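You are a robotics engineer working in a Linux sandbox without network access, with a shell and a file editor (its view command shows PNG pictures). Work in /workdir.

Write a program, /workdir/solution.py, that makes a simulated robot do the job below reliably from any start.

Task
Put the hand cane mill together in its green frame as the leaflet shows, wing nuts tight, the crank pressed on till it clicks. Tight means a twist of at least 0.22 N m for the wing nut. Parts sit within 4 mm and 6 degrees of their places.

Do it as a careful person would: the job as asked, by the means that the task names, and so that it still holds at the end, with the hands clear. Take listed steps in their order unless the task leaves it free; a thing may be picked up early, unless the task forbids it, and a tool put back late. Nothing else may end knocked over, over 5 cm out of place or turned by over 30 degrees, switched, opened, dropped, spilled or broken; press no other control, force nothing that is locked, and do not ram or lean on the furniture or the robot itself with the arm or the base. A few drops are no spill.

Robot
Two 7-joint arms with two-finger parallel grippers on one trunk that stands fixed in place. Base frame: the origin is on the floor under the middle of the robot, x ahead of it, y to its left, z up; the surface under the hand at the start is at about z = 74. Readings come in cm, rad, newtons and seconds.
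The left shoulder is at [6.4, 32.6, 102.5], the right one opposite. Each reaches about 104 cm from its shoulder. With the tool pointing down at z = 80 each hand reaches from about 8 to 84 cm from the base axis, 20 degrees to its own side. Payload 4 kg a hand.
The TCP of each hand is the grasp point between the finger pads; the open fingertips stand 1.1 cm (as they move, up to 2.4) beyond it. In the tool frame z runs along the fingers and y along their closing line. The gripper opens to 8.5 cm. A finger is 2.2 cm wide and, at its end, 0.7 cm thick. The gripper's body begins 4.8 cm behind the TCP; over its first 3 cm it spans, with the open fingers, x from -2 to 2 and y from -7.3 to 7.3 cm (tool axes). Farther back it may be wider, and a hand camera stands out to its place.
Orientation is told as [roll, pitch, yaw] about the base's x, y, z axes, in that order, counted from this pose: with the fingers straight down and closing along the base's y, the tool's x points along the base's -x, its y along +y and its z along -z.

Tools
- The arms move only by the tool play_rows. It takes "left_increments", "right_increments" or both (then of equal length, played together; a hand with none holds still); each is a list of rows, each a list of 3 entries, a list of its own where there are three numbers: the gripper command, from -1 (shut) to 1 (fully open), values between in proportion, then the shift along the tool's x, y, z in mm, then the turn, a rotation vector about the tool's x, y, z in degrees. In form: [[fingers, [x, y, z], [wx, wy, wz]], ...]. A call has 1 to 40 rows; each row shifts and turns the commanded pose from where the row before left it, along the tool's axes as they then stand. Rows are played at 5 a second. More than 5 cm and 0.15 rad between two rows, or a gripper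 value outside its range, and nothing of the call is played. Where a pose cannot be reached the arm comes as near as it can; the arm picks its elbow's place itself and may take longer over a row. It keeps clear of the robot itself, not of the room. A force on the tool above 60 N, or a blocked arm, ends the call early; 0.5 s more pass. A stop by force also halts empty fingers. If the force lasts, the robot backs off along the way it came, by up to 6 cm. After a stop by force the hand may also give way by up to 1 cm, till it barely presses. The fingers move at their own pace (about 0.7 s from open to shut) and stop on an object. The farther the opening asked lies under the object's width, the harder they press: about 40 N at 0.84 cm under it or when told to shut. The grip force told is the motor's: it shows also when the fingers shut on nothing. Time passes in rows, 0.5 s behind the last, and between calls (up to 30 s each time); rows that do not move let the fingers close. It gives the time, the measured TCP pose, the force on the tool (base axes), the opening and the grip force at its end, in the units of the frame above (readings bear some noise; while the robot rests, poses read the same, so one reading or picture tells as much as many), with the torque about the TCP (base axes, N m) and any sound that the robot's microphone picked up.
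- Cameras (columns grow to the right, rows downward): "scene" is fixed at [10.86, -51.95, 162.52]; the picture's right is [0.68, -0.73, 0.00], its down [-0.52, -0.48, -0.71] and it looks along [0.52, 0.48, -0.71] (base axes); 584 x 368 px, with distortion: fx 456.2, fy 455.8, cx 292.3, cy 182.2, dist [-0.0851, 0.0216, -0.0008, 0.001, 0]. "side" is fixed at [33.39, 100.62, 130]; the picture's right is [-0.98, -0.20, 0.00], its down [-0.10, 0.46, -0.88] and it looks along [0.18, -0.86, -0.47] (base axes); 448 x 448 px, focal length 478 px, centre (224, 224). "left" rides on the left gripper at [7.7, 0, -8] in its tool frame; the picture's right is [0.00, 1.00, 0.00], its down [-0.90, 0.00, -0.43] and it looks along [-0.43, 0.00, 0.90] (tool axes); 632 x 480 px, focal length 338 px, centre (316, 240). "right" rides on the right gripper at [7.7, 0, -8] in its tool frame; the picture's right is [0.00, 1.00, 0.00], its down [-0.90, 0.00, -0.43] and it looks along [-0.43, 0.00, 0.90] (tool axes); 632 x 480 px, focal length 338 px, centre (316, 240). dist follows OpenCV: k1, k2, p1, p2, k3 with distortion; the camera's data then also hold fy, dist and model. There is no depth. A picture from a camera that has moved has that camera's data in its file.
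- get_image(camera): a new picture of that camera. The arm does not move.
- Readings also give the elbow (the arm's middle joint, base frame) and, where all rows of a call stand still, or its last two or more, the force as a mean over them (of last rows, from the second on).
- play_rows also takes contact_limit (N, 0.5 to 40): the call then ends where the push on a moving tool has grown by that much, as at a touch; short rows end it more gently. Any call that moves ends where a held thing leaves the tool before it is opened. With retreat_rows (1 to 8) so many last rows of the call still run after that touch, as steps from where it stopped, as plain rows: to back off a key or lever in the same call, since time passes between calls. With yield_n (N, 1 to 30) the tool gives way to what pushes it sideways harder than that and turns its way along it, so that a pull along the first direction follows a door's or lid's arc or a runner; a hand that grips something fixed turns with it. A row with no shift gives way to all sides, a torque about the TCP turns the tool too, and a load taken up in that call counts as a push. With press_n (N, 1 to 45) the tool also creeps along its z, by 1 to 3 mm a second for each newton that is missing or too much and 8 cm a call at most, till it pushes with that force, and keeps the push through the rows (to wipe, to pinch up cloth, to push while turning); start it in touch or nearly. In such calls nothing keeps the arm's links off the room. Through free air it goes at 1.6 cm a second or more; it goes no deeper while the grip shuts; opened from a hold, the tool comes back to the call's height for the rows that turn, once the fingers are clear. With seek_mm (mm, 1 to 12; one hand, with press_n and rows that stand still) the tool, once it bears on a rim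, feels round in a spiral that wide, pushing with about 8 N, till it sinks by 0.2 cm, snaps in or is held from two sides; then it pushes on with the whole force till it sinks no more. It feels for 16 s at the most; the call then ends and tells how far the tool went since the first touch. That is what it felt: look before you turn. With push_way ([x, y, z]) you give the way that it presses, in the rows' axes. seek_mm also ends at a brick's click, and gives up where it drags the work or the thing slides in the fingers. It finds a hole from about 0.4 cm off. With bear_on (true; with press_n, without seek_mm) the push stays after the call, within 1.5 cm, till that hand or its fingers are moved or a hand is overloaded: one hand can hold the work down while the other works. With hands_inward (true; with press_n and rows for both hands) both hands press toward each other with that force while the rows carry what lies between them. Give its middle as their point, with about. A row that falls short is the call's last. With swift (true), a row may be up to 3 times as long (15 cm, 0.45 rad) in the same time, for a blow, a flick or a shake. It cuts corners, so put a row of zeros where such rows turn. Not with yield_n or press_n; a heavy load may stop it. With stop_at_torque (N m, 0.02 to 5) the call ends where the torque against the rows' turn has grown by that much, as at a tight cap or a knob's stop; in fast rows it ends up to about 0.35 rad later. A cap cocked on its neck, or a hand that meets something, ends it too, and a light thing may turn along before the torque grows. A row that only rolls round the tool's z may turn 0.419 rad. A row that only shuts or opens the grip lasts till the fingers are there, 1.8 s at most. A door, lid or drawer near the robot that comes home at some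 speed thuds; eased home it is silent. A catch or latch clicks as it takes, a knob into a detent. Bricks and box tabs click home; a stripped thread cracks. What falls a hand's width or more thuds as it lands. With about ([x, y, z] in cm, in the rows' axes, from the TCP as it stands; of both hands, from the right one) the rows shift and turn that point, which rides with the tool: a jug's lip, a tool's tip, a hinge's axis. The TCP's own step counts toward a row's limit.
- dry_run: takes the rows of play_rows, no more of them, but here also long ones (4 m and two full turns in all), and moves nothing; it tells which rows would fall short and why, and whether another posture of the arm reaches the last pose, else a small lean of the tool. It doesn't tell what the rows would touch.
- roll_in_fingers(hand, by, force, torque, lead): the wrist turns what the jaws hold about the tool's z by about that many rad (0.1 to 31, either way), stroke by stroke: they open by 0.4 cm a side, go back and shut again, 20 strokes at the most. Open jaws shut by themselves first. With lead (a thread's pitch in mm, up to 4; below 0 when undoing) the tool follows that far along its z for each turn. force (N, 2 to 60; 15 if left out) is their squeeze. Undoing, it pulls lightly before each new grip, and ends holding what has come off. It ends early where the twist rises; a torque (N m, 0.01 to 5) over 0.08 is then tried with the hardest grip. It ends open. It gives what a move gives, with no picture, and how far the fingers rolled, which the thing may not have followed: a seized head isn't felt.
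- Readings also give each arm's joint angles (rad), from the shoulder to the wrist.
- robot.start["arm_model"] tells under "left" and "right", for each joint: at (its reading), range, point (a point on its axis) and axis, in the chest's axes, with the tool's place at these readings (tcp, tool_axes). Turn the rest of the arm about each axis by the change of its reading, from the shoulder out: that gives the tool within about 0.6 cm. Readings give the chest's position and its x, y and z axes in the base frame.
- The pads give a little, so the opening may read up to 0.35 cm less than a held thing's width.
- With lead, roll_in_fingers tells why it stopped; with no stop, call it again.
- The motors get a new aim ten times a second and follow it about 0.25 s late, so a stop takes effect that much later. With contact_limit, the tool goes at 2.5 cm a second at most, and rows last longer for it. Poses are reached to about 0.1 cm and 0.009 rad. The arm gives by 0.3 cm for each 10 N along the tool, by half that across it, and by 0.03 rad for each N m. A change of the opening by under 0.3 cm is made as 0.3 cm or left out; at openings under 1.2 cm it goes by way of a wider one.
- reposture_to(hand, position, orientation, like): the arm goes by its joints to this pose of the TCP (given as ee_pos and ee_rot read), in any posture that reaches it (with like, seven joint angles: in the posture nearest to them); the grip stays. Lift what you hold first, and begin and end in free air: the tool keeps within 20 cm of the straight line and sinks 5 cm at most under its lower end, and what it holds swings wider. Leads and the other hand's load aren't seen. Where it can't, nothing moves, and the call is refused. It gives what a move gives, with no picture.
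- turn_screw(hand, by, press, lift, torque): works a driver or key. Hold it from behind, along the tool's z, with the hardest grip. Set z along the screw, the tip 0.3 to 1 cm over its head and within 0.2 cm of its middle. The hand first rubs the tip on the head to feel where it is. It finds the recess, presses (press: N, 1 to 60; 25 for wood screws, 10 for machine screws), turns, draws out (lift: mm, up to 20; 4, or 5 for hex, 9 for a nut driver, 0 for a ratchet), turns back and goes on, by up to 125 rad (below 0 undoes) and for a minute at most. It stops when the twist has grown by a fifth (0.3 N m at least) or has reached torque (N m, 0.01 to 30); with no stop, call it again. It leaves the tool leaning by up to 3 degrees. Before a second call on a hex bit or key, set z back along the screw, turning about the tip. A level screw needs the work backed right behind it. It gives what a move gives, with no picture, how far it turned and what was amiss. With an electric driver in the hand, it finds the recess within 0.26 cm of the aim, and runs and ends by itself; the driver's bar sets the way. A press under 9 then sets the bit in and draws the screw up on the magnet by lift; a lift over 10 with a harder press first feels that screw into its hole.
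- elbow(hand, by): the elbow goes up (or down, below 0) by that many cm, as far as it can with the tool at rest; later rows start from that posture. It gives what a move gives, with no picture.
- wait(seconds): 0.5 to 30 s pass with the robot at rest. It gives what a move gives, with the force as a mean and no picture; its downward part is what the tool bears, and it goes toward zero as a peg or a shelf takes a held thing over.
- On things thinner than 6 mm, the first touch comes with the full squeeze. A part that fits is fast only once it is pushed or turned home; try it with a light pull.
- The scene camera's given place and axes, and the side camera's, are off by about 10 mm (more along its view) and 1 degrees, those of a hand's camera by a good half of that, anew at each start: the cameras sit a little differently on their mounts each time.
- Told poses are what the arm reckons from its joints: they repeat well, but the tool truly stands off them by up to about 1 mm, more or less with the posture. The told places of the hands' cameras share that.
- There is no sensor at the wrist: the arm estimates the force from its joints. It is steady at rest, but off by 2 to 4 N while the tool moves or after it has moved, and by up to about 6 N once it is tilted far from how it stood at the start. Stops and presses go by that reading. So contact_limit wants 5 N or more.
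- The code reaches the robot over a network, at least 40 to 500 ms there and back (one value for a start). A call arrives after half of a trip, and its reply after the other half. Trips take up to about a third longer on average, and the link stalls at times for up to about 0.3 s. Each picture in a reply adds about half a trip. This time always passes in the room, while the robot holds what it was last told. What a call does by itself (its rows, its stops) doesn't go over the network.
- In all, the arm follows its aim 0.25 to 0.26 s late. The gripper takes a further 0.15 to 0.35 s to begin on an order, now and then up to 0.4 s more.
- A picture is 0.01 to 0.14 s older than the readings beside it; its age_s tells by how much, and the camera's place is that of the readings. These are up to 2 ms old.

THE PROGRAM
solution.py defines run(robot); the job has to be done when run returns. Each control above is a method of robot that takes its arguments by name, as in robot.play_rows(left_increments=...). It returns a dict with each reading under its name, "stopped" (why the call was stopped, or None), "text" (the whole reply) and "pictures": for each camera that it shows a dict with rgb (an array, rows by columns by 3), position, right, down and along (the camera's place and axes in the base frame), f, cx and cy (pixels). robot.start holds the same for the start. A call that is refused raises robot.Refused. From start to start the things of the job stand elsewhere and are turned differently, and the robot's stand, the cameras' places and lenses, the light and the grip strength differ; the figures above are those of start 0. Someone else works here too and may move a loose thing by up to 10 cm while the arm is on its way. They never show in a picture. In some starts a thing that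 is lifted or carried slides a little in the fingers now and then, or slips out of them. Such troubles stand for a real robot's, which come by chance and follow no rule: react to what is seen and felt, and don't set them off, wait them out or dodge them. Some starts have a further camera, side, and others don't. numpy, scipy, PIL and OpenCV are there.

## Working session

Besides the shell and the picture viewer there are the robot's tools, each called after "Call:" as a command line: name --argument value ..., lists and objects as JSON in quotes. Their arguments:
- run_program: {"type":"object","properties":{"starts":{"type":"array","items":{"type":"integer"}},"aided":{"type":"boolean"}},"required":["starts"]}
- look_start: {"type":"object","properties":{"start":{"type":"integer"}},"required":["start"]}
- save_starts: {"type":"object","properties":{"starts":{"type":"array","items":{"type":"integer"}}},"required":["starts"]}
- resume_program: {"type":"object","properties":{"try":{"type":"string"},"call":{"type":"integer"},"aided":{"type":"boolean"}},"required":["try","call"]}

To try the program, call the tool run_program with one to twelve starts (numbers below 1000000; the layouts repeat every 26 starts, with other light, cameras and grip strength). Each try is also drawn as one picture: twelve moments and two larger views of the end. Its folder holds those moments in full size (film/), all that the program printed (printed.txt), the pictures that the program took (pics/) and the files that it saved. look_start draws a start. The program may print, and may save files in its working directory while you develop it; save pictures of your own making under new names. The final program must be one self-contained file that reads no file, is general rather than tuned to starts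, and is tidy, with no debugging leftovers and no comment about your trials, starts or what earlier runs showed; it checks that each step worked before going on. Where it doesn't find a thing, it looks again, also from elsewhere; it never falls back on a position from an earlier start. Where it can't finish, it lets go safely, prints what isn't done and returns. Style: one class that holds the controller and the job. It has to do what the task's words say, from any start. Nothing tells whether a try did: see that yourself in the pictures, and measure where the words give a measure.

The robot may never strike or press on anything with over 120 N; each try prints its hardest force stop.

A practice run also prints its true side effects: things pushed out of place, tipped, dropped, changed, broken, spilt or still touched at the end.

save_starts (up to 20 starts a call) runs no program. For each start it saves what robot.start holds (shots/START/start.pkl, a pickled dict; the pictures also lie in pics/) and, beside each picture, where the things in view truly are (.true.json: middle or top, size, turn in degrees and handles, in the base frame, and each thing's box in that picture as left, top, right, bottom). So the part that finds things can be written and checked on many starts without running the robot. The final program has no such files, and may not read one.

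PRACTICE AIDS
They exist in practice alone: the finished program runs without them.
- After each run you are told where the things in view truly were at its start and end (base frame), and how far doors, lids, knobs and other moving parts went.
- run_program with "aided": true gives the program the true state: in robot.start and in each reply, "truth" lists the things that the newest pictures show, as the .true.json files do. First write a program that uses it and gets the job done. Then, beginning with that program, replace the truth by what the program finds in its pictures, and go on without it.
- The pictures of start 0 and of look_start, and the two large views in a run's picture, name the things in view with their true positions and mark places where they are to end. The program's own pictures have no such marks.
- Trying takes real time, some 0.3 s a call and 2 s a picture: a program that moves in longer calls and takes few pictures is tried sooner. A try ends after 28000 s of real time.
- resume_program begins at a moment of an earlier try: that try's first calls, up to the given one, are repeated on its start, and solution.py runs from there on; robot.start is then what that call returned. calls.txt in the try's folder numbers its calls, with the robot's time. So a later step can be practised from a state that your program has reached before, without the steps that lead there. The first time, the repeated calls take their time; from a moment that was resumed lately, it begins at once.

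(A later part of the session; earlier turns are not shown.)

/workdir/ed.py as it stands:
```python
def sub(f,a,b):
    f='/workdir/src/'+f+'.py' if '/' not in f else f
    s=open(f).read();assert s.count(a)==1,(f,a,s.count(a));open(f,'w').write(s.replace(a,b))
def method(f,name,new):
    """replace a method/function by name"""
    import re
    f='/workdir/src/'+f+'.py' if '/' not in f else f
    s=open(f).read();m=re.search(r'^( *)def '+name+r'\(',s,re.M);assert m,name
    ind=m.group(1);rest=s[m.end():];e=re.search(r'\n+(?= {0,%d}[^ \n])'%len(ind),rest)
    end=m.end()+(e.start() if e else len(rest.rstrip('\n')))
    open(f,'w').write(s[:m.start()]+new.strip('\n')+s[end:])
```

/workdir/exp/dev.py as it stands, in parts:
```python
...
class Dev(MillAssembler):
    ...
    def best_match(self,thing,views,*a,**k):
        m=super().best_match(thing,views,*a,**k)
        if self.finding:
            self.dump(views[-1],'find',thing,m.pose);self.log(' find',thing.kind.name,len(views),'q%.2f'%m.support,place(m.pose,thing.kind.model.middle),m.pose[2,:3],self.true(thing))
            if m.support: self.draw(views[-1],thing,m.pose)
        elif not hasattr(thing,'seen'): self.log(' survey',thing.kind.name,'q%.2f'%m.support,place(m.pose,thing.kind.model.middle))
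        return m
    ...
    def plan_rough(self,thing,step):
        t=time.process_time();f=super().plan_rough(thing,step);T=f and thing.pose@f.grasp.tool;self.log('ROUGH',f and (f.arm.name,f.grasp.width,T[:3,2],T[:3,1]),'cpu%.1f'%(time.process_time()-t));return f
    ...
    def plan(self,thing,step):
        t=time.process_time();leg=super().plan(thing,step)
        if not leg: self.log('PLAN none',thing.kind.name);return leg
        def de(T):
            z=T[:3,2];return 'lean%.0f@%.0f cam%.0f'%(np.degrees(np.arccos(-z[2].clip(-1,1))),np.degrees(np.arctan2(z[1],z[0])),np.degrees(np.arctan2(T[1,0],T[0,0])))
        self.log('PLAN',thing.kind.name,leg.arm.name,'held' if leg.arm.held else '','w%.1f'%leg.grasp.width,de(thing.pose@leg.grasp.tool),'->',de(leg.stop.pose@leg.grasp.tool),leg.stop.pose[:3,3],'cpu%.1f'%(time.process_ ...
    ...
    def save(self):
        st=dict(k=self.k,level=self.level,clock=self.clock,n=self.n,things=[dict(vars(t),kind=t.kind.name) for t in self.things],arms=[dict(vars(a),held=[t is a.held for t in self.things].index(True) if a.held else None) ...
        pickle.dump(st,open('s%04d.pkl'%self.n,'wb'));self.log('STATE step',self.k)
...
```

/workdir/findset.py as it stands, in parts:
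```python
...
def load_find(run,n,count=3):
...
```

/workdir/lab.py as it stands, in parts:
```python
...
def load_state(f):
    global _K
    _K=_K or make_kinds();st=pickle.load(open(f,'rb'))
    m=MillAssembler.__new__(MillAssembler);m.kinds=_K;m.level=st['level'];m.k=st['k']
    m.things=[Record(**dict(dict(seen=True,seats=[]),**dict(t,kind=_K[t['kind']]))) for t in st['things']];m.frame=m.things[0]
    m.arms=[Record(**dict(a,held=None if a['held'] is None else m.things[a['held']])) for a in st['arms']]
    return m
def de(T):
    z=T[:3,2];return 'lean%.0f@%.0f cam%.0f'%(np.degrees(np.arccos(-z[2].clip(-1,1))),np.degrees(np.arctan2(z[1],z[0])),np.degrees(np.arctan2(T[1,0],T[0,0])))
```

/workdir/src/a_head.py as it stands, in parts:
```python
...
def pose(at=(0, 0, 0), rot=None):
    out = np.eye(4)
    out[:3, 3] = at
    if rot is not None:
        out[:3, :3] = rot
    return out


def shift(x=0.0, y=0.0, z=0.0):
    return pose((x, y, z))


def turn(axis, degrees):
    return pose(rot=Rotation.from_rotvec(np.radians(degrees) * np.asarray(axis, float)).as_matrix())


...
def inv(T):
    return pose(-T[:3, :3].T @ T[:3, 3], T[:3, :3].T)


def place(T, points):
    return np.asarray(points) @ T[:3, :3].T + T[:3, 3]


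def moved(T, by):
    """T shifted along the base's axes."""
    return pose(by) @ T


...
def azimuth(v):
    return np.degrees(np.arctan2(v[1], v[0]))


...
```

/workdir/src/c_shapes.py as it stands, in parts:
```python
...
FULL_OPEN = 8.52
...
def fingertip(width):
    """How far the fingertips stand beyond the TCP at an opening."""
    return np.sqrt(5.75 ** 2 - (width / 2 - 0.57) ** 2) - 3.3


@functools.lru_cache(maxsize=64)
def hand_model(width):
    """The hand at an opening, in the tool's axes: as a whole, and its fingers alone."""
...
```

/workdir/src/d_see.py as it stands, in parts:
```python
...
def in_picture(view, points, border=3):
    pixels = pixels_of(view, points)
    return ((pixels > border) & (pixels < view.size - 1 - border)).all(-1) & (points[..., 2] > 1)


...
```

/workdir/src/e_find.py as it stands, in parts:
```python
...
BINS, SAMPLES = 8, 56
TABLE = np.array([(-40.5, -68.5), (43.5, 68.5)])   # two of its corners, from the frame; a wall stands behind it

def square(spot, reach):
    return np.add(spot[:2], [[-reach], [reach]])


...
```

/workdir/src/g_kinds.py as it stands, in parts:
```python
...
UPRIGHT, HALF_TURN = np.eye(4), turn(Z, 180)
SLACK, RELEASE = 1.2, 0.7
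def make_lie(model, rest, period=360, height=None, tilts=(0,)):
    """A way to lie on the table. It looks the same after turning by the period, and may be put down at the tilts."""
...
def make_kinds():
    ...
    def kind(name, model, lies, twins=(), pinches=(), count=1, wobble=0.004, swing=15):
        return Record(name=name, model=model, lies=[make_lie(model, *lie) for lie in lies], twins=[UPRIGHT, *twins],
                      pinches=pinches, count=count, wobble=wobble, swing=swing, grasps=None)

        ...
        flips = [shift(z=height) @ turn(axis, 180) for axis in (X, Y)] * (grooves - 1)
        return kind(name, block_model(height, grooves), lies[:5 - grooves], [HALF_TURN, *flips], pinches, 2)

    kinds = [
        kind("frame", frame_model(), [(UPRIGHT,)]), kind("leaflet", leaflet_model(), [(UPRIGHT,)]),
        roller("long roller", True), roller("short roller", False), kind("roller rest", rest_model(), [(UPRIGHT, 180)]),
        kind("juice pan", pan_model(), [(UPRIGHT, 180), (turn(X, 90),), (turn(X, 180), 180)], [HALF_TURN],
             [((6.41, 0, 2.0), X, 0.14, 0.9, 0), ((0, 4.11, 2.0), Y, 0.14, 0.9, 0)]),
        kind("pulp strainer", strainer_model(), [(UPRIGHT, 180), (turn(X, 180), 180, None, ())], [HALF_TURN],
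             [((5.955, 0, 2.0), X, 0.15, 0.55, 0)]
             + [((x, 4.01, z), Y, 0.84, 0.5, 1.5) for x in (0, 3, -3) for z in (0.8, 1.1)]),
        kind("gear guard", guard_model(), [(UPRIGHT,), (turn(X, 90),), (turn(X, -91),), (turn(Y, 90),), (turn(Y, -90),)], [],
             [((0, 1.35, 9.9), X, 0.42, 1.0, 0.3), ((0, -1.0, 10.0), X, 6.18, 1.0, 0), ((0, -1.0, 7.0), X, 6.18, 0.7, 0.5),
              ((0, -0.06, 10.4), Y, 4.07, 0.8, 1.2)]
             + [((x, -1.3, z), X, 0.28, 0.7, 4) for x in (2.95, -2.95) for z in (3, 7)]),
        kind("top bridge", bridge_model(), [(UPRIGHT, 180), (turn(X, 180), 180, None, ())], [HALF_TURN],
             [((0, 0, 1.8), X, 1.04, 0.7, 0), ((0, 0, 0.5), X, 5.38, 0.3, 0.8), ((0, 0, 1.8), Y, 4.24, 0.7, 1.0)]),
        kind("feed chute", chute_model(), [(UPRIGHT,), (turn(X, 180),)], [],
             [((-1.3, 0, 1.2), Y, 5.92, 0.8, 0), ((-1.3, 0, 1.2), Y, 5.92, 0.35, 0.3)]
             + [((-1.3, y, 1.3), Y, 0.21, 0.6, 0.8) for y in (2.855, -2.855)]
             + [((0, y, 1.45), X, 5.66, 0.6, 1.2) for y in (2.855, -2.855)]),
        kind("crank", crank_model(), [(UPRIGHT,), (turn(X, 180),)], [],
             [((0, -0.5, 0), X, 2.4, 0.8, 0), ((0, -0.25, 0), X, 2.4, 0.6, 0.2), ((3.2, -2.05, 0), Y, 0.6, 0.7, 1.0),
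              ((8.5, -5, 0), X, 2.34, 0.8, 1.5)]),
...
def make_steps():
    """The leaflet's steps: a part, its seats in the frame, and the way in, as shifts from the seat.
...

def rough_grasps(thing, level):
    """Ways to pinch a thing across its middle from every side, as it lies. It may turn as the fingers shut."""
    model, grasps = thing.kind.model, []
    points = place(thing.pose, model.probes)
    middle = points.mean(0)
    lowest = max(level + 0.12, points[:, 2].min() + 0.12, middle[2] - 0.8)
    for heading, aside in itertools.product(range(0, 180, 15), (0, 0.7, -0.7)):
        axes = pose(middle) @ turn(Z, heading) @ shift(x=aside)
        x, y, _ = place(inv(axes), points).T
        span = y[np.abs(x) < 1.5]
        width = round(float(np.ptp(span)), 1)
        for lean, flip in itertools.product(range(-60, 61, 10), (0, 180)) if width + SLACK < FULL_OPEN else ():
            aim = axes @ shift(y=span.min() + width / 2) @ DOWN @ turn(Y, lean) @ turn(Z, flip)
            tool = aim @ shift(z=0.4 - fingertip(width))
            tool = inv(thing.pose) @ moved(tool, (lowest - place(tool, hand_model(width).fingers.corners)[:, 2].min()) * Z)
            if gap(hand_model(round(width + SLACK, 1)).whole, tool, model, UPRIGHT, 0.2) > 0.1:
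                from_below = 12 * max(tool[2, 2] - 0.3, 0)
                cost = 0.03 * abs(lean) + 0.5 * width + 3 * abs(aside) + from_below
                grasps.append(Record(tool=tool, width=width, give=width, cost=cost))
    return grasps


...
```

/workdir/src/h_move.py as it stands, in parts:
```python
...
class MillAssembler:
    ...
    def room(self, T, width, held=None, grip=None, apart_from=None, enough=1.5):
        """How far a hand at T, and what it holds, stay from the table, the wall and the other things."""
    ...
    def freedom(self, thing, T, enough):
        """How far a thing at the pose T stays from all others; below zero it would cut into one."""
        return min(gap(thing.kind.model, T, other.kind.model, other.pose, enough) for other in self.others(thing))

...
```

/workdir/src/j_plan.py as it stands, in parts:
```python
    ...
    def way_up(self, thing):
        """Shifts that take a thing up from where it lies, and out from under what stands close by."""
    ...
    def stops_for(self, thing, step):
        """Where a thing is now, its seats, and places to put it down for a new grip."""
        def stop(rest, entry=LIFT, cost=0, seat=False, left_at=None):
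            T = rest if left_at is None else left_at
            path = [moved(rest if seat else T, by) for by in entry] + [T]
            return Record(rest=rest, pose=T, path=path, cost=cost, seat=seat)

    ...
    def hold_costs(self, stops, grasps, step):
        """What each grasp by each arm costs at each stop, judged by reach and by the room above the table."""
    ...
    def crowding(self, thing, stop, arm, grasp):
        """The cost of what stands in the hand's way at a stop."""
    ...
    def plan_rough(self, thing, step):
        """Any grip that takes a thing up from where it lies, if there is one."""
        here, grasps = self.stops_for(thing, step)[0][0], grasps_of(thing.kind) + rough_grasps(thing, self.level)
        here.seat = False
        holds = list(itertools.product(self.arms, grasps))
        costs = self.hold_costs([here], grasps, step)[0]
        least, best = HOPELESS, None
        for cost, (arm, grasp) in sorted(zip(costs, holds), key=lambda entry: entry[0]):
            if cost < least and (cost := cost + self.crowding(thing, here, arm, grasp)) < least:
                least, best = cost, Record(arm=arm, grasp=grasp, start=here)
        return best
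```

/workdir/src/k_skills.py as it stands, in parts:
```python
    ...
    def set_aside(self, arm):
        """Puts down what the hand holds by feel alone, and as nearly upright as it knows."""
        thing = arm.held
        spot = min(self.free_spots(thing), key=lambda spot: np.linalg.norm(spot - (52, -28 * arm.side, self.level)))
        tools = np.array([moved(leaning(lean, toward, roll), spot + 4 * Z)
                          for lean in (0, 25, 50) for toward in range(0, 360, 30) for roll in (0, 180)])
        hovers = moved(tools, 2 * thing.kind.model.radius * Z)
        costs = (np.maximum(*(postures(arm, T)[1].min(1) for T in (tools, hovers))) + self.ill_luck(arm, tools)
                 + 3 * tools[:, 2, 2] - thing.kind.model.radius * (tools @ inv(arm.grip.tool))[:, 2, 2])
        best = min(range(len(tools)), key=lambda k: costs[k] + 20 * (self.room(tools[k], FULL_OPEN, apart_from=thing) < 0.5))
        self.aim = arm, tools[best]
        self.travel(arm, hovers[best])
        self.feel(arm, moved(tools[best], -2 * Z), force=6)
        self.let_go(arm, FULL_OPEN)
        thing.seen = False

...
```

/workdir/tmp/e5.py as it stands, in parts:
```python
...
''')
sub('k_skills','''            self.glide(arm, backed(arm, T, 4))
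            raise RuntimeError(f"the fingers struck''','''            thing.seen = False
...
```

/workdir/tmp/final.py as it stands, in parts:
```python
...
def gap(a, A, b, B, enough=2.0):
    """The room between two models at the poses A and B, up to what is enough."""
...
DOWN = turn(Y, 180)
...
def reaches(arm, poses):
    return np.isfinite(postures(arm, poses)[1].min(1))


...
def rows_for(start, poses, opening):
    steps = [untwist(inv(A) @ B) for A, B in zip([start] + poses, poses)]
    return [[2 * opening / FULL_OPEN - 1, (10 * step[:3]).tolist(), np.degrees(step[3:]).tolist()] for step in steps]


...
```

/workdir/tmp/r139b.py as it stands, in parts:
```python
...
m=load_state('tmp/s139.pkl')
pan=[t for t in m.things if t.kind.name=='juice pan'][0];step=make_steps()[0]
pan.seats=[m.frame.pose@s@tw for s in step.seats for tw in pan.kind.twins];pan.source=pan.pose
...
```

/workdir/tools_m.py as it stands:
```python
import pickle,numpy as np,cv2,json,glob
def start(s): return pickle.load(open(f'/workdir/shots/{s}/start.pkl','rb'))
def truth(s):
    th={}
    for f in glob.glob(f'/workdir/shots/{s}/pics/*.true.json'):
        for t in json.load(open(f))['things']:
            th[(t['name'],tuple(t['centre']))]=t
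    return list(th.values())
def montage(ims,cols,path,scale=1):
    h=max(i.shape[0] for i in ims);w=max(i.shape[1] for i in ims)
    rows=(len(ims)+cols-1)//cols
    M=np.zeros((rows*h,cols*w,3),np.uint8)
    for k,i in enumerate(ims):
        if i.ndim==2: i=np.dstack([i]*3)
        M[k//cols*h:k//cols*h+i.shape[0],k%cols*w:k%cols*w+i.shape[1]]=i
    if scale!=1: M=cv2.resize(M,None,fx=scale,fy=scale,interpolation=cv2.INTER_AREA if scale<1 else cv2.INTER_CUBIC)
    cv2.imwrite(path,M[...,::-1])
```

```bash
cd /workdir && grep -E "WRIGGLE|wriggled" runs/043*/log.txt | cut -c1-150; sed -n '/DROPPED/,$p' runs/043_start139/log.txt | head -24 | cut -c1-200; echo; sed -n '/DROPPED/,$p' runs/043_start161/log.txt | grep -vE "route|rows" | head -50 | cut -c1-160
```

```text
132 t276 DROPPED tall block [64.01  5.75 96.03]
134 t279   wait None
135 t281 TROUBLE dropped ['File "solution.py", line 1864, in insert', 'File "solution.py", line 1616, in insert', 'File "solution.py", line 1000, in travel', 'solution.py", line 1877, in follow_route'
136 t282   wait None
137 t285   rows 10 {'contact_limit': 20} [63.52, 5.7, 106.81] F [-0.6, -0.9, 0.2] T -0.04 w 0.0 
137 t285 STATE step 3
137 t285 FIND tall block
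139 t290  route right True [ 56.   -52.   102.06] err [0.17 0.16] cpu0.0 5s [-0.71  0.43 -0.51  1.49  0.26  1.02 -0.19]
141 t294  route left True [ 60.97   7.11 100.94] err [0.11 0.41] cpu0.0 4s [ 0.1   0.51 -0.54  1.48  0.41  0.81 -0.31]
145 t299  route left True [54.04  2.71 98.89] err [0.07 0.35] cpu0.0 4s [ 0.07  0.51 -0.8   1.65  0.7   0.79  0.52]
148 t306  route left True [59.94 15.25 98.89] err [0.07 0.2 ] cpu0.0 6s [ 0.09  0.41 -0.27  1.65  0.09  0.67 -1.15]
149 t306  find tall block 3 q0.00 [63.96  5.7  76.4 ] [0. 0. 1.] []
149 t306  tumbled q0.75 [60.09  0.8  78.52] [0.05 1.   0.01] cpu114
149 t306 PLAN none tall block
149 t306 ROUGH None cpu5.6
149 t306 TROUBLE no grip takes the tall block ['ile "solution.py", line 1948, in advance', 'ile "solution.py", line 1737, in advance', 'File "solution.py", line 1532, in pluck', 'File "solution.py", l
150 t338   wait None
150 t338 STATE step 3
150 t338 FIND tall block
152 t341  route left True [57.2   2.52 97.07] err [0.1  0.46] cpu0.0 4s [ 0.18  0.53 -0.55  1.59  0.46  0.69 -0.36]
155 t345  route left True [52.44  0.11 95.73] err [0.05 0.38] cpu0.0 4s [ 0.12  0.56 -0.8   1.69  0.78  0.73  0.49]
158 t352  route left True [57.04  7.85 95.73] err [0.06 0.24] cpu0.1 6s [ 0.25  0.44 -0.26  1.71  0.14  0.57 -1.25]
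159 t352  find tall block 3 q0.77 [60.09  0.78 78.5 ] [0.05 1.   0.01] []
159 t352 PLAN none tall block

133 t259 DROPPED tall block [61.37  2.79 92.95]
134 t261   extra {'heard': 'thud'}
135 t262   wait None
137 t265   wait None
138 t268 STATE step 3
138 t268 FIND tall block
150 t287  find tall block 3 q0.00 [61.44  2.88 76.38] [0. 0. 1.] []
150 t287  tumbled q0.00 [61.44  2.88 76.38] [0. 0. 1.] cpu113
159 t330  find tall block 3 q0.00 [61.44  2.88 76.38] [0. 0. 1.] []
159 t330  tumbled q0.00 [61.44  2.88 76.38] [0. 0. 1.] cpu97
171 t379  find tall block 3 q0.00 [61.44  2.88 76.38] [0. 0. 1.] []
171 t379  tumbled q0.00 [61.44  2.88 76.38] [0. 0. 1.] cpu99
182 t426  find tall block 3 q0.00 [61.44  2.88 76.38] [0. 0. 1.] []
182 t426  tumbled q0.00 [61.44  2.88 76.38] [0. 0. 1.] cpu33
190 t468  find tall block 2 q0.00 [61.44  2.88 76.38] [0. 0. 1.] []
190 t468  tumbled q0.00 [61.44  2.88 76.38] [0. 0. 1.] cpu22
199 t505  find tall block 3 q0.00 [61.44  2.88 76.38] [0. 0. 1.] []
199 t505  tumbled q0.00 [61.44  2.88 76.38] [0. 0. 1.] cpu36
208 t549  find tall block 3 q0.00 [61.44  2.88 76.38] [0. 0. 1.] []
208 t549  tumbled q0.00 [61.44  2.88 76.38] [0. 0. 1.] cpu52
219 t596  find tall block 3 q0.00 [61.44  2.88 76.38] [0. 0. 1.] []
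219 t596  tumbled q0.00 [61.44  2.88 76.38] [0. 0. 1.] cpu16
228 t628  find tall block 3 q0.00 [61.44  2.88 76.38] [0. 0. 1.] []
228 t628  tumbled q0.00 [61.44  2.88 76.38] [0. 0. 1.] cpu53
239 t674  find tall block 3 q0.00 [61.44  2.88 76.38] [0. 0. 1.] []
239 t674  tumbled q0.00 [61.44  2.88 76.38] [0. 0. 1.] cpu31
248 t719  find tall block 3 q0.00 [61.44  2.88 76.38] [0. 0. 1.] []
248 t719  tumbled q0.00 [61.44  2.88 76.38] [0. 0. 1.] cpu43
259 t765  find tall block 3 q0.00 [61.44  2.88 76.38] [0. 0. 1.] []
259 t765  tumbled q0.00 [61.44  2.88 76.38] [0. 0. 1.] cpu12
268 t792  find tall block 3 q0.00 [61.44  2.88 76.38] [0. 0. 1.] []
268 t792  tumbled q0.00 [61.44  2.88 76.38] [0. 0. 1.] cpu12
277 t818  find tall block 3 q0.00 [61.44  2.88 76.38] [0. 0. 1.] []
277 t818  tumbled q0.00 [61.44  2.88 76.38] [0. 0. 1.] cpu22
288 t858  find tall block 3 q0.00 [61.44  2.88 76.38] [0. 0. 1.] []
288 t858  tumbled q0.00 [61.44  2.88 76.38] [0. 0. 1.] cpu33
297 t900  find tall block 3 q0.00 [61.44  2.88 76.38] [0. 0. 1.] []
297 t900  tumbled q0.00 [61.44  2.88 76.38] [0. 0. 1.] cpu24
306 t939  find tall block 3 q0.00 [61.44  2.88 76.38] [0. 0. 1.] []
306 t939  tumbled q0.00 [61.44  2.88 76.38] [0. 0. 1.] cpu24
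317 t982  find tall block 3 q0.00 [61.44  2.88 76.38] [0. 0. 1.] []
317 t982  tumbled q0.00 [61.44  2.88 76.38] [0. 0. 1.] cpu76
317 t982 Traceback (most recent call last):
  File "solution.py", line 1977, in run
    for step in make_steps()[m.k:STOP]: m.fit(step)
                                        ~~~~~^^^^^^
  File "solution.py", line 1946, in fit
    self.k=[i for i,s in enumerate(make_steps()) if s.name==step.name and np.allclose(s.seats[0],step.seats[0])][0];super().fit(step)
                                                                                                                    ~~~~~~~~~~~^^^^^^
  File "solution.py", line 1798, in fit
```

```bash
cd /workdir && sed -n 644,700p runs/043_start162/log.txt | grep -vE "route|STATE" | cut -c1-170; for r in runs/04[13]*/log.txt; do grep -E " find .* q0\.[5-9]| tumbled q0\.[5-9]" $r | grep -E "\-(1\. |0\.9[0-9]) *\]" | awk -v r=$r '{print r,$0}' | head -2; done | cut -c1-150
```

```text
682 t1199 PLAN feed chute left held w0.2 lean15@4 cam4 -> lean15@180 cam180 [58.37  9.97 83.93] cpu0.3
684 t1210 DROPPED feed chute [55.3   9.85 89.44]
685 t1211   extra {'heard': 'thud'}
686 t1213   wait None
688 t1216   wait None
689 t1218   rows 10 {'contact_limit': 20} [54.48, 12.64, 97.62] F [-0.5, -1.3, -1.3] T -0.07 w 0.0 
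689 t1218 FIND feed chute
699 t1236  find feed chute 3 q0.77 [51.12 10.38 75.13] [-0.  0. -1.] []
699 t1236  tumbled q0.89 [51.23 10.31 75.46] [-0.14  0.   -0.99] cpu34
699 t1236 PLAN none feed chute
699 t1236 ROUGH ('left', 5.92, array([ 0.13, -0.07, -0.99]), array([-0.48, -0.88, -0.  ])) cpu0.6
702 t1270  place feed chute True q0.77 L894 [51.17 10.34 75.45] d [0.07 0.   0.  ] [ 0.04 -0.33 -0.19]
703 t1273   rows 10 {'contact_limit': 7} [51.59, 10.08, 81.01] F [0.1, -0.9, -0.1] T 0.11 w 7.13 
704 t1273  place feed chute True q0.66 L880 [51.15 10.31 75.43] d [ 0.02 -0.03  0.02] [ 0.01 -0.26 -0.07]
705 t1275   rows 8 {'contact_limit': 7} [52.03, 9.82, 77.62] F [-2.0, -1.9, 0.7] T 0.11 w 7.13 
706 t1277   rows 4 {'contact_limit': 7} [52.08, 9.67, 76.97] F [-1.1, -1.5, 0.8] T 0.08 w 7.13 
709 t1280   rows 5 {'contact_limit': 25} [52.16, 9.7, 79.0] F [-0.2, -1.4, -1.2] T 0.05 w 6.0 
709 t1280 ASIDE
712 t1291   rows 33 {'contact_limit': 6} [37.98, 12.04, 78.67] F [-2.8, -0.6, -2.2] T 0.27 w 6.0 stopped in row 30 (left hand): the force on the tool changed by as much a
714 t1294 FIND feed chute
723 t1307  find feed chute 3 q0.86 [37.52 11.2  75.02] [ 0.  0. -1.] []
723 t1307 PLAN none feed chute
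723 t1307 ROUGH ('right', 5.92, array([ 0., -0., -1.]), array([ 0.88, -0.47,  0.  ])) cpu0.3
728 t1318  place feed chute True q0.88 L1073 [37.6  11.07 75.01] d [-0.07  0.13  0.01] [0.01 0.11 0.37]
729 t1322   rows 10 {'contact_limit': 7} [37.01, 10.01, 80.38] F [-0.9, -0.8, 2.0] T 0.04 w 7.08 
730 t1322  place feed chute True q0.85 L1456 [37.6  11.05 75.01] d [-0.02  0.01  0.  ] [ 0.05 -0.07 -0.08]
731 t1324   rows 7 {'contact_limit': 7} [36.98, 9.87, 77.04] F [-1.6, -0.4, 0.7] T -0.06 w 7.08 
732 t1325   rows 4 {'contact_limit': 7} [37.01, 9.91, 76.41] F [-1.6, 0.8, 1.7] T -0.02 w 7.08 
735 t1329   rows 4 {'contact_limit': 25} [37.04, 9.93, 78.45] F [-0.6, -0.1, 0.5] T -0.04 w 6.0 
735 t1329 ASIDE
738 t1342   rows 33 {'contact_limit': 6} [56.09, -32.87, 78.8] F [-3.7, 0.7, 2.4] T -0.28 w 6.0 stopped in row 30 (right hand): the force on the tool changed by as much a
740 t1345 FIND feed chute
749 t1359  find feed chute 3 q0.87 [ 56.15 -32.02  74.97] [-0. -0. -1.] []
749 t1359 PLAN none feed chute
749 t1359 ROUGH ('right', 5.92, array([ 0.,  0., -1.]), array([-1.  ,  0.02, -0.  ])) cpu0.1
752 t1368  place feed chute True q0.88 L1058 [ 56.14 -31.98  74.98] d [-0.05  0.02 -0.01] [0.06 0.01 0.04]
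753 t1372   rows 11 {'contact_limit': 7} [56.04, -30.63, 80.28] F [-0.6, -0.6, 2.2] T 0.11 w 7.13 
754 t1372  place feed chute True q0.82 L1469 [ 56.15 -32.01  74.98] d [ 0.04 -0.01  0.  ] [ 0.04 -0.02  0.02]
runs/043_start162/log.txt 699 t1236  tumbled q0.89 [51.23 10.31 75.46] [-0.14  0.   -0.99] cpu34
runs/043_start162/log.txt 773 t1405  find feed chute 3 q0.87 [ 56.15 -32.6   74.96] [-0.   -0.01 -1.  ] []
```

```bash
cd /workdir && python -c "
from PIL import Image
import glob
fs=['runs/043_start139/o0149.jpg','runs/043_start139/o0159.jpg']+sorted(glob.glob('runs/043_start161/film/*'))[-1:]+sorted(glob.glob('runs/043_start162/o07*.jpg'))[:1]
print(fs)
W=Image.new('RGB',(2*790,2*600))
for i,f in enumerate(fs):
    im=Image.open(f);im.thumbnail((790,600)); W.paste(im,(i%2*790,i//2*600))
W.save('tmp/m1.png')
"
```

```text
['runs/043_start139/o0149.jpg', 'runs/043_start139/o0159.jpg', 'runs/043_start161/film/11_1016s.png', 'runs/043_start162/o0702.jpg']Traceback (most recent call last):
  File "<string>", line 8, in <module>
    im=Image.open(f);im.thumbnail((790,600)); W.paste(im,(i%2*790,i//2*600))
    fp = builtins.open(filename, "rb")
FileNotFoundError: [Errno 2] No such file or directory: 'runs/043_start139/o0149.jpg'
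```

View /workdir/tmp/m1.png

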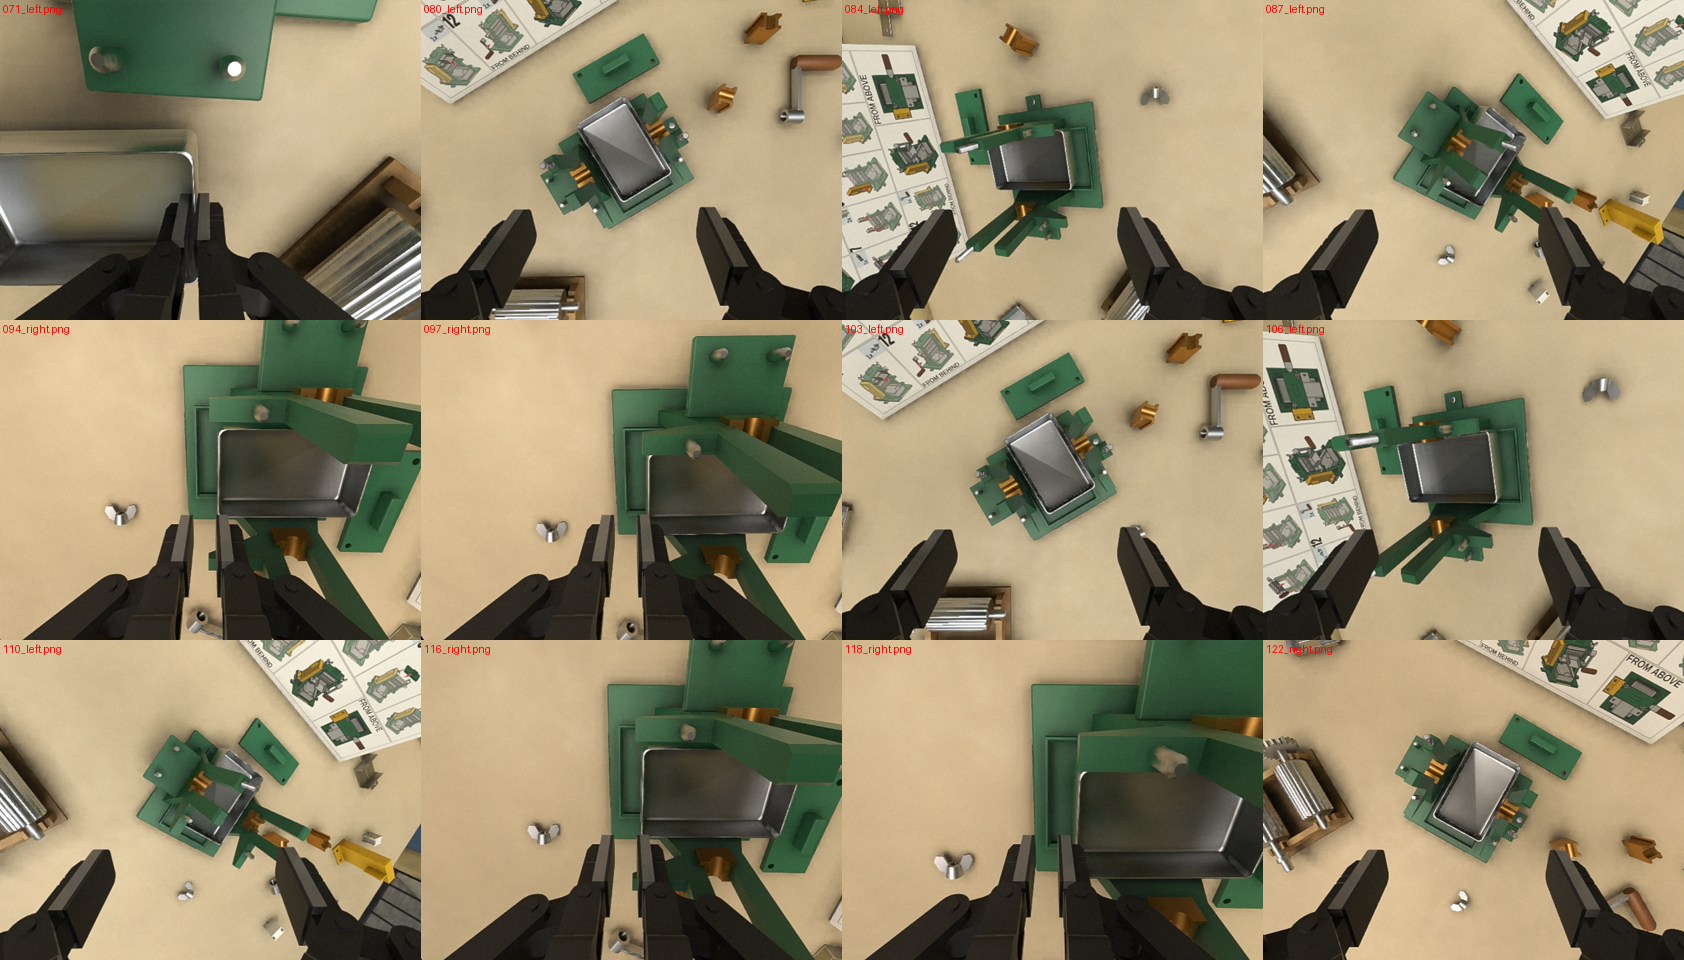

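View /workdir/runs/043_start161/film.png

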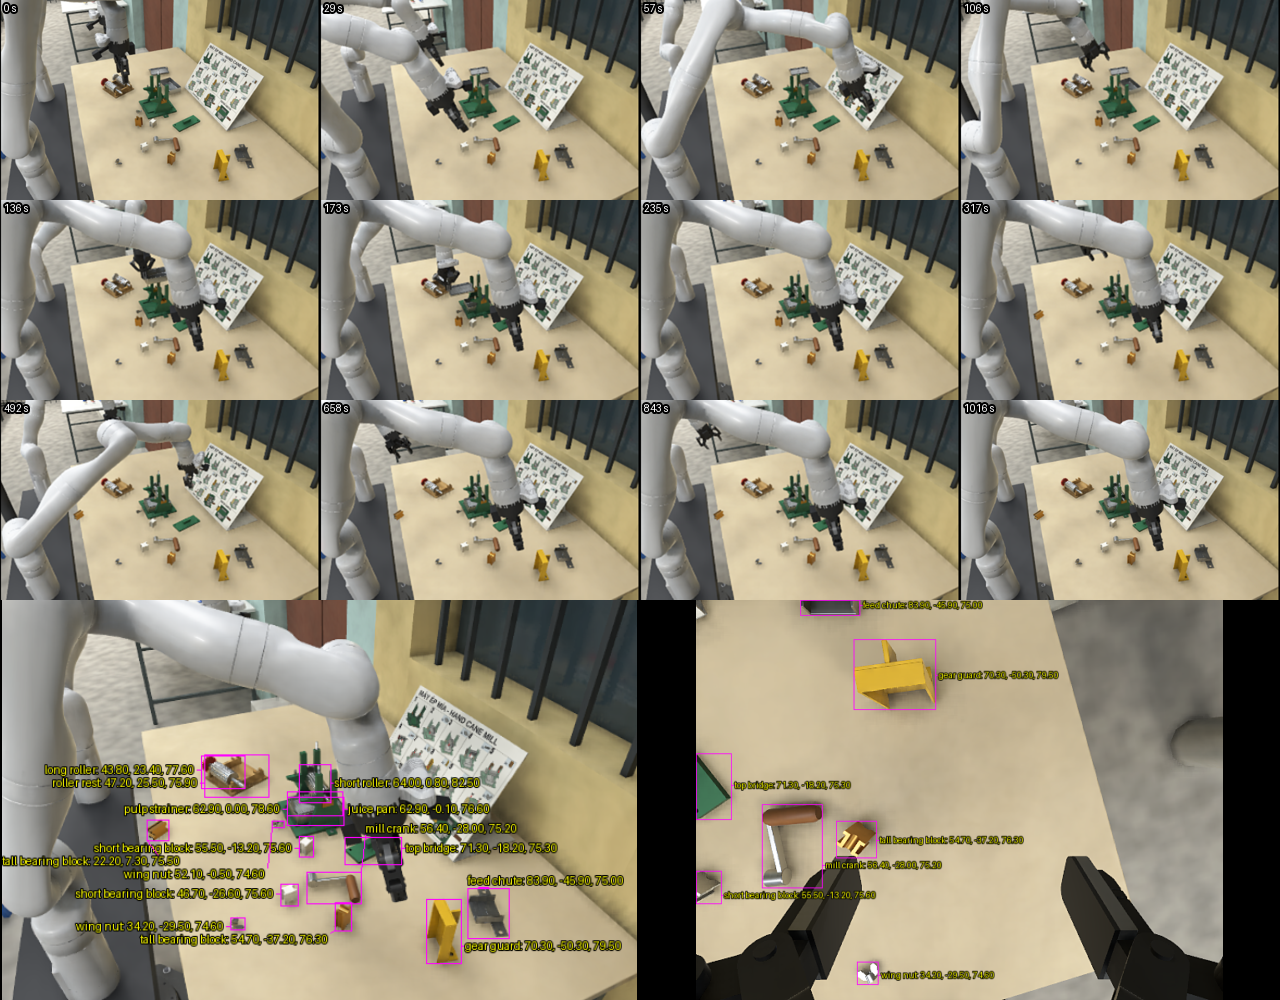

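```bash
cd /workdir && ls runs/043_start161/v*find* | head -30 | xargs -n1 basename | tr '\n' ' '; cat > tmp/r161.py <<'E'
from findset import *
import lab
for n in (182,190,199,208,219,228):
    try: m,views,th,d=load_find('runs/043_start161',n,3)
    except Exception as e: print(n,e);continue
    P=np.array([22.2,7.3,75.5]);ins=[bool(in_picture(v,place(inv(v.camera),P))) for v in views]
    if not any(ins): print(n,ins);continue
    TABLE[0,0]=-45
    a=m.best_match(th,views,square((38,0),26),th.kind.lies,[],6);print(n,ins,'%.2f'%a.support,place(a.pose,th.kind.model.middle))
E
export OMP_NUM_THREADS=1; python -c "exec(open('tmp/r161.py').read())" > tmp/o1.txt 2>&1 &
cd /workdir; cat > tmp/flip.py <<'E'
from lab import *
m=load_state('runs/043_start162/s0689.pkl');m.setbacks=[]
steps=make_steps()
for name,extra in (('feed chute',[]),('top bridge',[turn(Y,38)]),('pulp strainer',[]),('juice pan',[])):
    k=[s.name for s in steps].index(name);step=steps[k]
    th=[t for t in m.things if t.kind.name==name][0];keep=m.things;old=th.pose
    m.things=[t for t in keep if t is th or not t.fitted or t.kind.name=='frame' or [s.name for s in steps].index(t.kind.name)<k]
    for tilt in [UPRIGHT]+extra:
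      for xy,yaw in (((50,-15),0),((50,-15),70),((75,-45),40)):
        th.pose=shift(*xy,m.level)@turn(Z,yaw)@make_lie(th.kind.model,tilt@turn(X,180)).pose;th.source=None
        t=time.time();leg=m.plan(th,step);s='plan %s'%(leg and (de(th.pose@leg.grasp.tool),leg.stop.pose[2,:3]),)
        if not leg:
            leg=m.plan_rough(th,step)
            if leg:
                arm=leg.arm;arm.held=th;arm.grip=Record(tool=leg.grasp.tool,width=leg.grasp.width);out=[]
                m.travel=lambda a,T:None;m.feel=lambda a,T,**k:out.append(T);m.let_go=lambda *a:None
                m.set_aside(arm);arm.held=None
                s+=' rough w%.1f %s -> %s up %s'%(leg.grasp.width,de(th.pose@leg.grasp.tool),de(out[0]),(out[0]@inv(arm.grip.tool))[2,:3])
        print(name,xy,yaw,s,'%.0fs'%(time.time()-t))
    th.pose=old;m.things=keep
E
python -c "exec(open('tmp/flip.py').read())"; wait; cat tmp/o1.txt
```

```text
v0144_find.pkl v0147_find.pkl v0150_find.pkl v0153_find.pkl v0156_find.pkl v0159_find.pkl v0165_find.pkl v0168_find.pkl v0171_find.pkl v0176_find.pkl v0179_find.pkl v0182_find.pkl v0187_find.pkl v0190_find.pkl v0193_find.pkl v0196_find.pkl v0199_find.pkl v0202_find.pkl v0205_find.pkl v0208_find.pkl v0213_find.pkl v0216_find.pkl v0219_find.pkl v0222_find.pkl v0225_find.pkl v0228_find.pkl v0233_find.pkl v0236_find.pkl v0239_find.pkl v0242_find.pkl feed chute (50, -15) 0 plan None rough w5.9 lean0@-135 cam-0 -> lean50@-150 cam30 up [-0.766 -0.    -0.643] 1s
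feed chute (50, -15) 70 plan None rough w5.9 lean0@-65 cam-110 -> lean50@-150 cam30 up [ 0.766  0.    -0.643] 1s
feed chute (75, -45) 40 plan None rough w5.9 lean0@-95 cam40 -> lean50@90 cam-90 up [-0.766 -0.    -0.643] 0s
top bridge (50, -15) 0 plan None rough w5.4 lean0@-90 cam-90 -> lean50@-150 cam30 up [ 0.    -0.766 -0.643] 1s
top bridge (50, -15) 70 plan None rough w5.4 lean0@-20 cam-20 -> lean50@-150 cam30 up [ 0.    -0.766 -0.643] 0s
top bridge (75, -45) 40 plan None rough w5.4 lean15@-50 cam-50 -> lean50@90 cam-90 up [ 0.    -0.906 -0.423] 0s
top bridge (50, -15) 0 plan None rough w5.5 lean50@-75 cam105 -> lean50@90 cam90 up [-0.094 -0.951  0.294] 0s
top bridge (50, -15) 70 plan None rough w6.5 lean50@135 cam135 -> lean50@90 cam-90 up [-0.221  0.893  0.393] 0s
top bridge (75, -45) 40 plan None rough w6.1 lean50@-30 cam150 -> lean50@90 cam90 up [-0.159 -0.925  0.344] 0s
pulp strainer (50, -15) 0 plan None 1s
pulp strainer (50, -15) 70 plan None 0s
pulp strainer (75, -45) 40 plan None 0s
juice pan (50, -15) 0 plan None 0s
juice pan (50, -15) 70 plan None 0s
juice pan (75, -45) 40 plan None 0s
182 [False, False, False]
190 [False, False, False]
199 [True, True, True] 0.84 [22.197  7.216 75.489]
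208 [False, False, False]
219 [False, False, False]
228 [True, True, True] 0.76 [22.285  7.228 75.524]
```

```bash
cd /workdir && cat > tmp/blk.py <<'E'
from lab import *
m=load_state('runs/043_start139/s0160.pkl');m.setbacks=[]
th=min((t for t in m.things if t.kind.name=='tall block'),key=lambda t:abs(t.pose[1,3]));step=make_steps()[3]
model=th.kind.model
print(inv(m.frame.pose)@th.pose,m.way_up(th),m.freedom(th,th.pose,1))
points=place(th.pose,model.probes);middle=points.mean(0);top=points[:,2].max();out=[]
for heading in range(0,180,10):
  for aside in (0,.7,-.7,1.4,-1.4,2.1,-2.1):
    axes=pose(middle)@turn(Z,heading)@shift(x=aside);x,y,_=place(inv(axes),points).T
    span=y[np.abs(x)<1.5]
    if len(span)<5: continue
    width=round(float(np.ptp(span)),1)
    for lean in range(-70,71,10):
      for flip in (0,180):
        for deep in (0.7,1.5):
          aim=axes@shift(y=span.min()+width/2)@DOWN@turn(Y,lean)@turn(Z,flip);tool=aim@shift(z=0.4-fingertip(width))
          tool=moved(tool,(top-deep-place(tool,hand_model(width).fingers.corners)[:,2].min())*Z)
          r=m.room(tool,width+.5,apart_from=th,enough=.6)
          if r>-.2: out.append((round(r,2),round(m.room(tool,width+1.2,apart_from=th,enough=.6),2),round(m.room(tool@shift(z=-4),width+.5,apart_from=th,enough=.6),2),heading,aside,lean,flip,deep,width,[bool(reaches(a,[tool])[0]) for a in m.arms]))
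for o in sorted(out)[::-1][:30]: print(o)
E
export OMP_NUM_THREADS=1; time python -c "exec(open('tmp/blk.py').read())"; ls runs/043_start139/o01[456]*
```

```text
[[-0.932  0.051 -0.359 -3.037]
 [-0.359  0.01   0.933 -1.474]
 [ 0.051  0.999  0.009  4.411]
 [ 0.     0.     0.     1.   ]] [[-1.061 -1.061  2.   ]
 [-1.061 -1.061  0.6  ]] 0.051015011966228485
(0.57, 0.59, 0.6, 0, -2.1, -70, 180, 0.7, 4.7, [True, True])
(0.56, 0.6, 0.6, 0, -1.4, -60, 180, 0.7, 5.3, [True, True])
(0.56, 0.6, 0.6, 0, -1.4, -60, 0, 0.7, 5.3, [True, True])
(0.56, 0.6, 0.6, 0, -2.1, -50, 180, 0.7, 4.7, [True, True])
(0.56, 0.6, 0.6, 0, -2.1, -50, 0, 0.7, 4.7, [True, True])
(0.56, 0.54, 0.6, 10, -0.7, -70, 180, 0.7, 5.1, [True, True])
(0.55, 0.6, 0.6, 0, -1.4, -70, 180, 0.7, 5.3, [True, True])
(0.54, 0.6, 0.6, 10, -1.4, -70, 180, 0.7, 4.8, [True, True])
(0.54, 0.6, 0.6, 10, -2.1, -70, 180, 0.7, 4.8, [True, True])
(0.53, 0.6, 0.6, 10, -2.1, -60, 180, 0.7, 4.8, [True, True])
(0.53, 0.6, 0.6, 10, -2.1, -60, 0, 0.7, 4.8, [True, True])
(0.52, 0.6, 0.6, 0, -2.1, -60, 180, 0.7, 4.7, [True, True])
(0.52, 0.6, 0.6, 0, -2.1, -60, 0, 0.7, 4.7, [True, True])
(0.5, 0.36, 0.6, 20, -2.1, -70, 180, 0.7, 4.7, [True, True])
(0.46, 0.59, 0.6, 0, -0.7, -70, 180, 0.7, 5.5, [True, True])
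(0.38, 0.36, 0.6, 0, -2.1, -40, 180, 0.7, 4.7, [True, True])
(0.38, 0.36, 0.6, 0, -2.1, -40, 0, 0.7, 4.7, [True, True])
(0.36, 0.47, 0.6, 170, 1.4, 70, 0, 0.7, 5.6, [True, True])
(0.32, 0.32, 0.6, 10, 0, -70, 180, 0.7, 5.2, [True, True])
(0.32, 0.3, 0.6, 10, -1.4, -60, 180, 0.7, 4.8, [True, True])
(0.32, 0.3, 0.6, 10, -1.4, -60, 0, 0.7, 4.8, [True, True])
(0.32, 0.04, 0.6, 20, -1.4, -70, 180, 0.7, 4.7, [True, True])
(0.24, 0.12, 0.6, 20, -1.4, -60, 180, 1.5, 4.7, [True, True])
(0.24, 0.12, 0.6, 20, -1.4, -60, 0, 1.5, 4.7, [True, True])
(0.24, 0.12, 0.6, 0, -1.4, -50, 180, 0.7, 5.3, [True, True])
(0.24, 0.12, 0.6, 0, -1.4, -50, 0, 0.7, 5.3, [True, True])
(np.float64(0.21), np.float64(0.21), 0.6, 20, -2.1, -70, 0, 0.7, 4.7, [True, True])
(np.float64(0.21), np.float64(0.21), 0.6, 10, -1.4, -70, 0, 0.7, 4.8, [True, True])
(np.float64(0.21), np.float64(0.21), 0.6, 10, -2.1, -70, 0, 0.7, 4.8, [True, True])
(np.float64(0.21), np.float64(0.21), 0.6, 0, -2.1, -70, 0, 0.7, 4.7, [True, True])
runs/043_start139/o0159.jpg
runs/043_start139/o0169.jpg
real	0m6.860s
user	0m6.719s
sys	0m0.091s
```

```bash
cd /workdir && cat > tmp/e6.py <<'E'
from ed import *
sub('e_find','TABLE = np.array([(-40.5, -68.5), (43.5, 68.5)])   # two of its corners, from the frame; a wall stands behind it',
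 'TABLE = np.array([(-45, -68.5), (43.5, 68.5)])   # where parts can lie, from the frame; a wall stands behind the table')
method('g_kinds','rough_grasps','''
def rough_grasps(thing, level):
    """Ways to pinch a thing from every side as it lies, about its middle or by its top. It may turn as the fingers shut."""
    model, grasps = thing.kind.model, []
    points = place(thing.pose, model.probes)
    middle, bearing = points.mean(0), azimuth(thing.pose[:3, np.abs(thing.pose[2, :3]).argmin()])
    deep = max(level + 0.12, points[:, 2].min() + 0.12, middle[2] - 0.8)
    for lowest, heading, aside, lean in itertools.product({deep, max(deep, points[:, 2].max() - 0.75)}, range(0, 180, 15),
                                                          (0, 0.7, -0.7, 1.5, -1.5), range(-65, 66, 13)):
        tips = pose(middle) @ turn(Z, bearing + heading) @ shift(x=aside) @ DOWN @ turn(Y, lean) @ shift(z=0.4)
        tips[2, 3] = lowest + 1.1 * abs(tips[2, 0])
        x, y, z = place(inv(tips), points).T
        span = y[(np.abs(x) < 1.2) & (z < 0.05) & (z > -3.75)]
        width = round(float(np.ptp(span)), 1) if len(span) > 5 else np.inf
        for flip in (0, 180) if width + 0.1 < FULL_OPEN else ():
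            tool = inv(thing.pose) @ tips @ shift(y=span.min() + np.ptp(span) / 2, z=-fingertip(width)) @ turn(Z, flip)
            if gap(hand_model(round(min(width + SLACK, FULL_OPEN), 1)).whole, tool, model, UPRIGHT, 0.2) > 0.05:
                cost = 0.03 * abs(lean) + 0.5 * width + 3 * abs(aside) + 2 * (lowest > deep)
                grasps.append(Record(tool=tool, width=width, give=width, cost=cost))
    return grasps
''')
sub('j_plan','''        """Any grip that takes a thing up from where it lies, if there is one."""''','''        """Any grip that takes a thing up from where it lies, if there is one; from the side if it is upside down."""''')
sub('j_plan','''        costs = self.hold_costs([here], grasps, step)[0]
''','''        costs = self.hold_costs([here], grasps, step)[0] + [8 * max(grasp.tool[2, 2] - 0.3, 0) for _, grasp in holds]
''')
sub('f_arm','''    return [[2 * opening / FULL_OPEN - 1, (10''','''    fingers = min(2 * opening / FULL_OPEN - 1, 1)
    return [[fingers, (10''')
sub('k_skills','''for lean in (0, 25, 50) for toward''','''for lean in (0, 25, 45, 60) for toward''')
sub('c_shapes','maxsize=64','maxsize=128')
E
python tmp/e6.py; cat >> tmp/flip.py <<'E'
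m=load_state('runs/043_start139/s0160.pkl');m.setbacks=[]
th=min((t for t in m.things if t.kind.name=='tall block'),key=lambda t:abs(t.pose[1,3]));t=time.time();leg=m.plan_rough(th,steps[3])
print(leg and (leg.arm.name,leg.grasp.width,leg.grasp.cost,de(th.pose@leg.grasp.tool)),time.time()-t)
import resource;print(resource.getrusage(0).ru_maxrss/1e3)
E
export OMP_NUM_THREADS=1; python -c "exec(open('tmp/flip.py').read())"
```

```text
feed chute (50, -15) 0 plan None rough w5.7 lean65@90 cam90 -> lean45@120 cam-60 up [-0.     0.94   0.342] 2s
feed chute (50, -15) 70 plan None rough w5.7 lean65@-20 cam-20 -> lean45@-150 cam30 up [ 0.    -0.94   0.342] 1s
feed chute (75, -45) 40 plan None rough w5.7 lean65@-50 cam-50 -> lean45@120 cam-60 up [ 0.    -0.94   0.342] 1s
top bridge (50, -15) 0 plan None rough w5.4 lean60@90 cam90 -> lean45@120 cam-60 up [-0.     0.966  0.259] 1s
top bridge (50, -15) 70 plan None rough w5.4 lean60@-20 cam-20 -> lean45@-150 cam30 up [ 0.    -0.966  0.259] 0s
top bridge (75, -45) 40 plan None rough w5.4 lean60@-50 cam-50 -> lean45@120 cam-60 up [ 0.    -0.966  0.259] 0s
top bridge (50, -15) 0 plan None rough w1.8 lean52@-45 cam135 -> lean60@90 cam90 up [-0.286 -0.656  0.699] 2s
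top bridge (50, -15) 70 plan None rough w1.8 lean52@115 cam-65 -> lean60@90 cam90 up [-0.286  0.656  0.699] 1s
top bridge (75, -45) 40 plan None rough w3.0 lean52@70 cam-110 -> lean60@90 cam90 up [-0.402  0.464  0.79 ] 1s
pulp strainer (50, -15) 0 plan None rough w7.5 lean65@0 cam0 -> lean45@-150 cam30 up [-0.94  -0.     0.342] 1s
pulp strainer (50, -15) 70 plan None rough w8.4 lean65@85 cam85 -> lean45@120 cam-60 up [-0.908  0.243  0.342] 0s
pulp strainer (75, -45) 40 plan None rough w7.5 lean65@40 cam40 -> lean45@120 cam-60 up [-0.94  -0.     0.342] 0s
juice pan (50, -15) 0 plan None rough w8.4 lean65@0 cam0 -> lean45@-150 cam30 up [-0.94  -0.     0.342] 1s
juice pan (50, -15) 70 plan None rough w8.4 lean39@-110 cam-110 -> lean45@-150 cam30 up [ 0.995  0.    -0.105] 0s
juice pan (75, -45) 40 plan None rough w8.4 lean65@40 cam40 -> lean45@120 cam-60 up [-0.94  -0.     0.342] 0s
None 7.744142770767212
153.08
```

```bash
cd /workdir && cat > tmp/blk2.py <<'E'
from lab import *
m=load_state('runs/043_start139/s0160.pkl');m.setbacks=[]
th=min((t for t in m.things if t.kind.name=='tall block'),key=lambda t:abs(t.pose[1,3]));step=make_steps()[3]
here=m.stops_for(th,step)[0][0];gs=rough_grasps(th,m.level);print(len(gs),here.seat)
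c=m.hold_costs([here],gs,step)[0].reshape(2,-1)
out=[]
for k,g in enumerate(gs):
    T=th.pose@g.tool;r=m.room(T,g.width+SLACK,apart_from=th,enough=.6)
    if r>0: out.append((round(float(r),2),g.width,round(g.cost,1),de(T),c[:,k].round(1),[round(m.crowding(th,here,a,g),1) for a in m.arms],[round(float(m.room(S@g.tool,g.width,apart_from=th,enough=.6)),2) for S in here.path]))
for o in sorted(out,key=lambda o:-o[0])[:20]: print(o)
E
export OMP_NUM_THREADS=1; time python -c "exec(open('tmp/blk2.py').read())"
```

```text
2640 False
(0.51, 4.7, np.float64(8.4), 'lean65@6 cam6', array([6. , 6.1]), [inf, inf], [-0.29, 0.11, 0.48])
(0.51, 4.7, np.float64(8.4), 'lean65@6 cam-174', array([5.6, 5.7]), [inf, inf], [-0.29, 0.11, 0.48])
(0.25, 3.3, np.float64(9.3), 'lean39@6 cam6', array([5.8, 5.8]), [inf, inf], [0.6, 0.0, 0.27])
(0.25, 3.3, np.float64(9.3), 'lean39@6 cam-174', array([5.7, 5.7]), [inf, inf], [0.6, 0.0, 0.27])
(0.17, 5.1, np.float64(6.5), 'lean65@6 cam6', array([5. , 5.1]), [inf, inf], [-0.57, 0.24, 0.19])
(0.17, 5.1, np.float64(6.5), 'lean65@6 cam-174', array([4.7, 4.8]), [inf, inf], [-0.57, 0.24, 0.19])
(0.11, 2.8, np.float64(9.5), 'lean52@6 cam6', array([6.2, 6.3]), [inf, inf], [0.6, -0.03, 0.11])
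(0.11, 2.8, np.float64(9.5), 'lean52@6 cam-174', array([6., 6.]), [inf, inf], [0.6, -0.03, 0.11])
real	0m4.469s
user	0m4.309s
sys	0m0.121s
```

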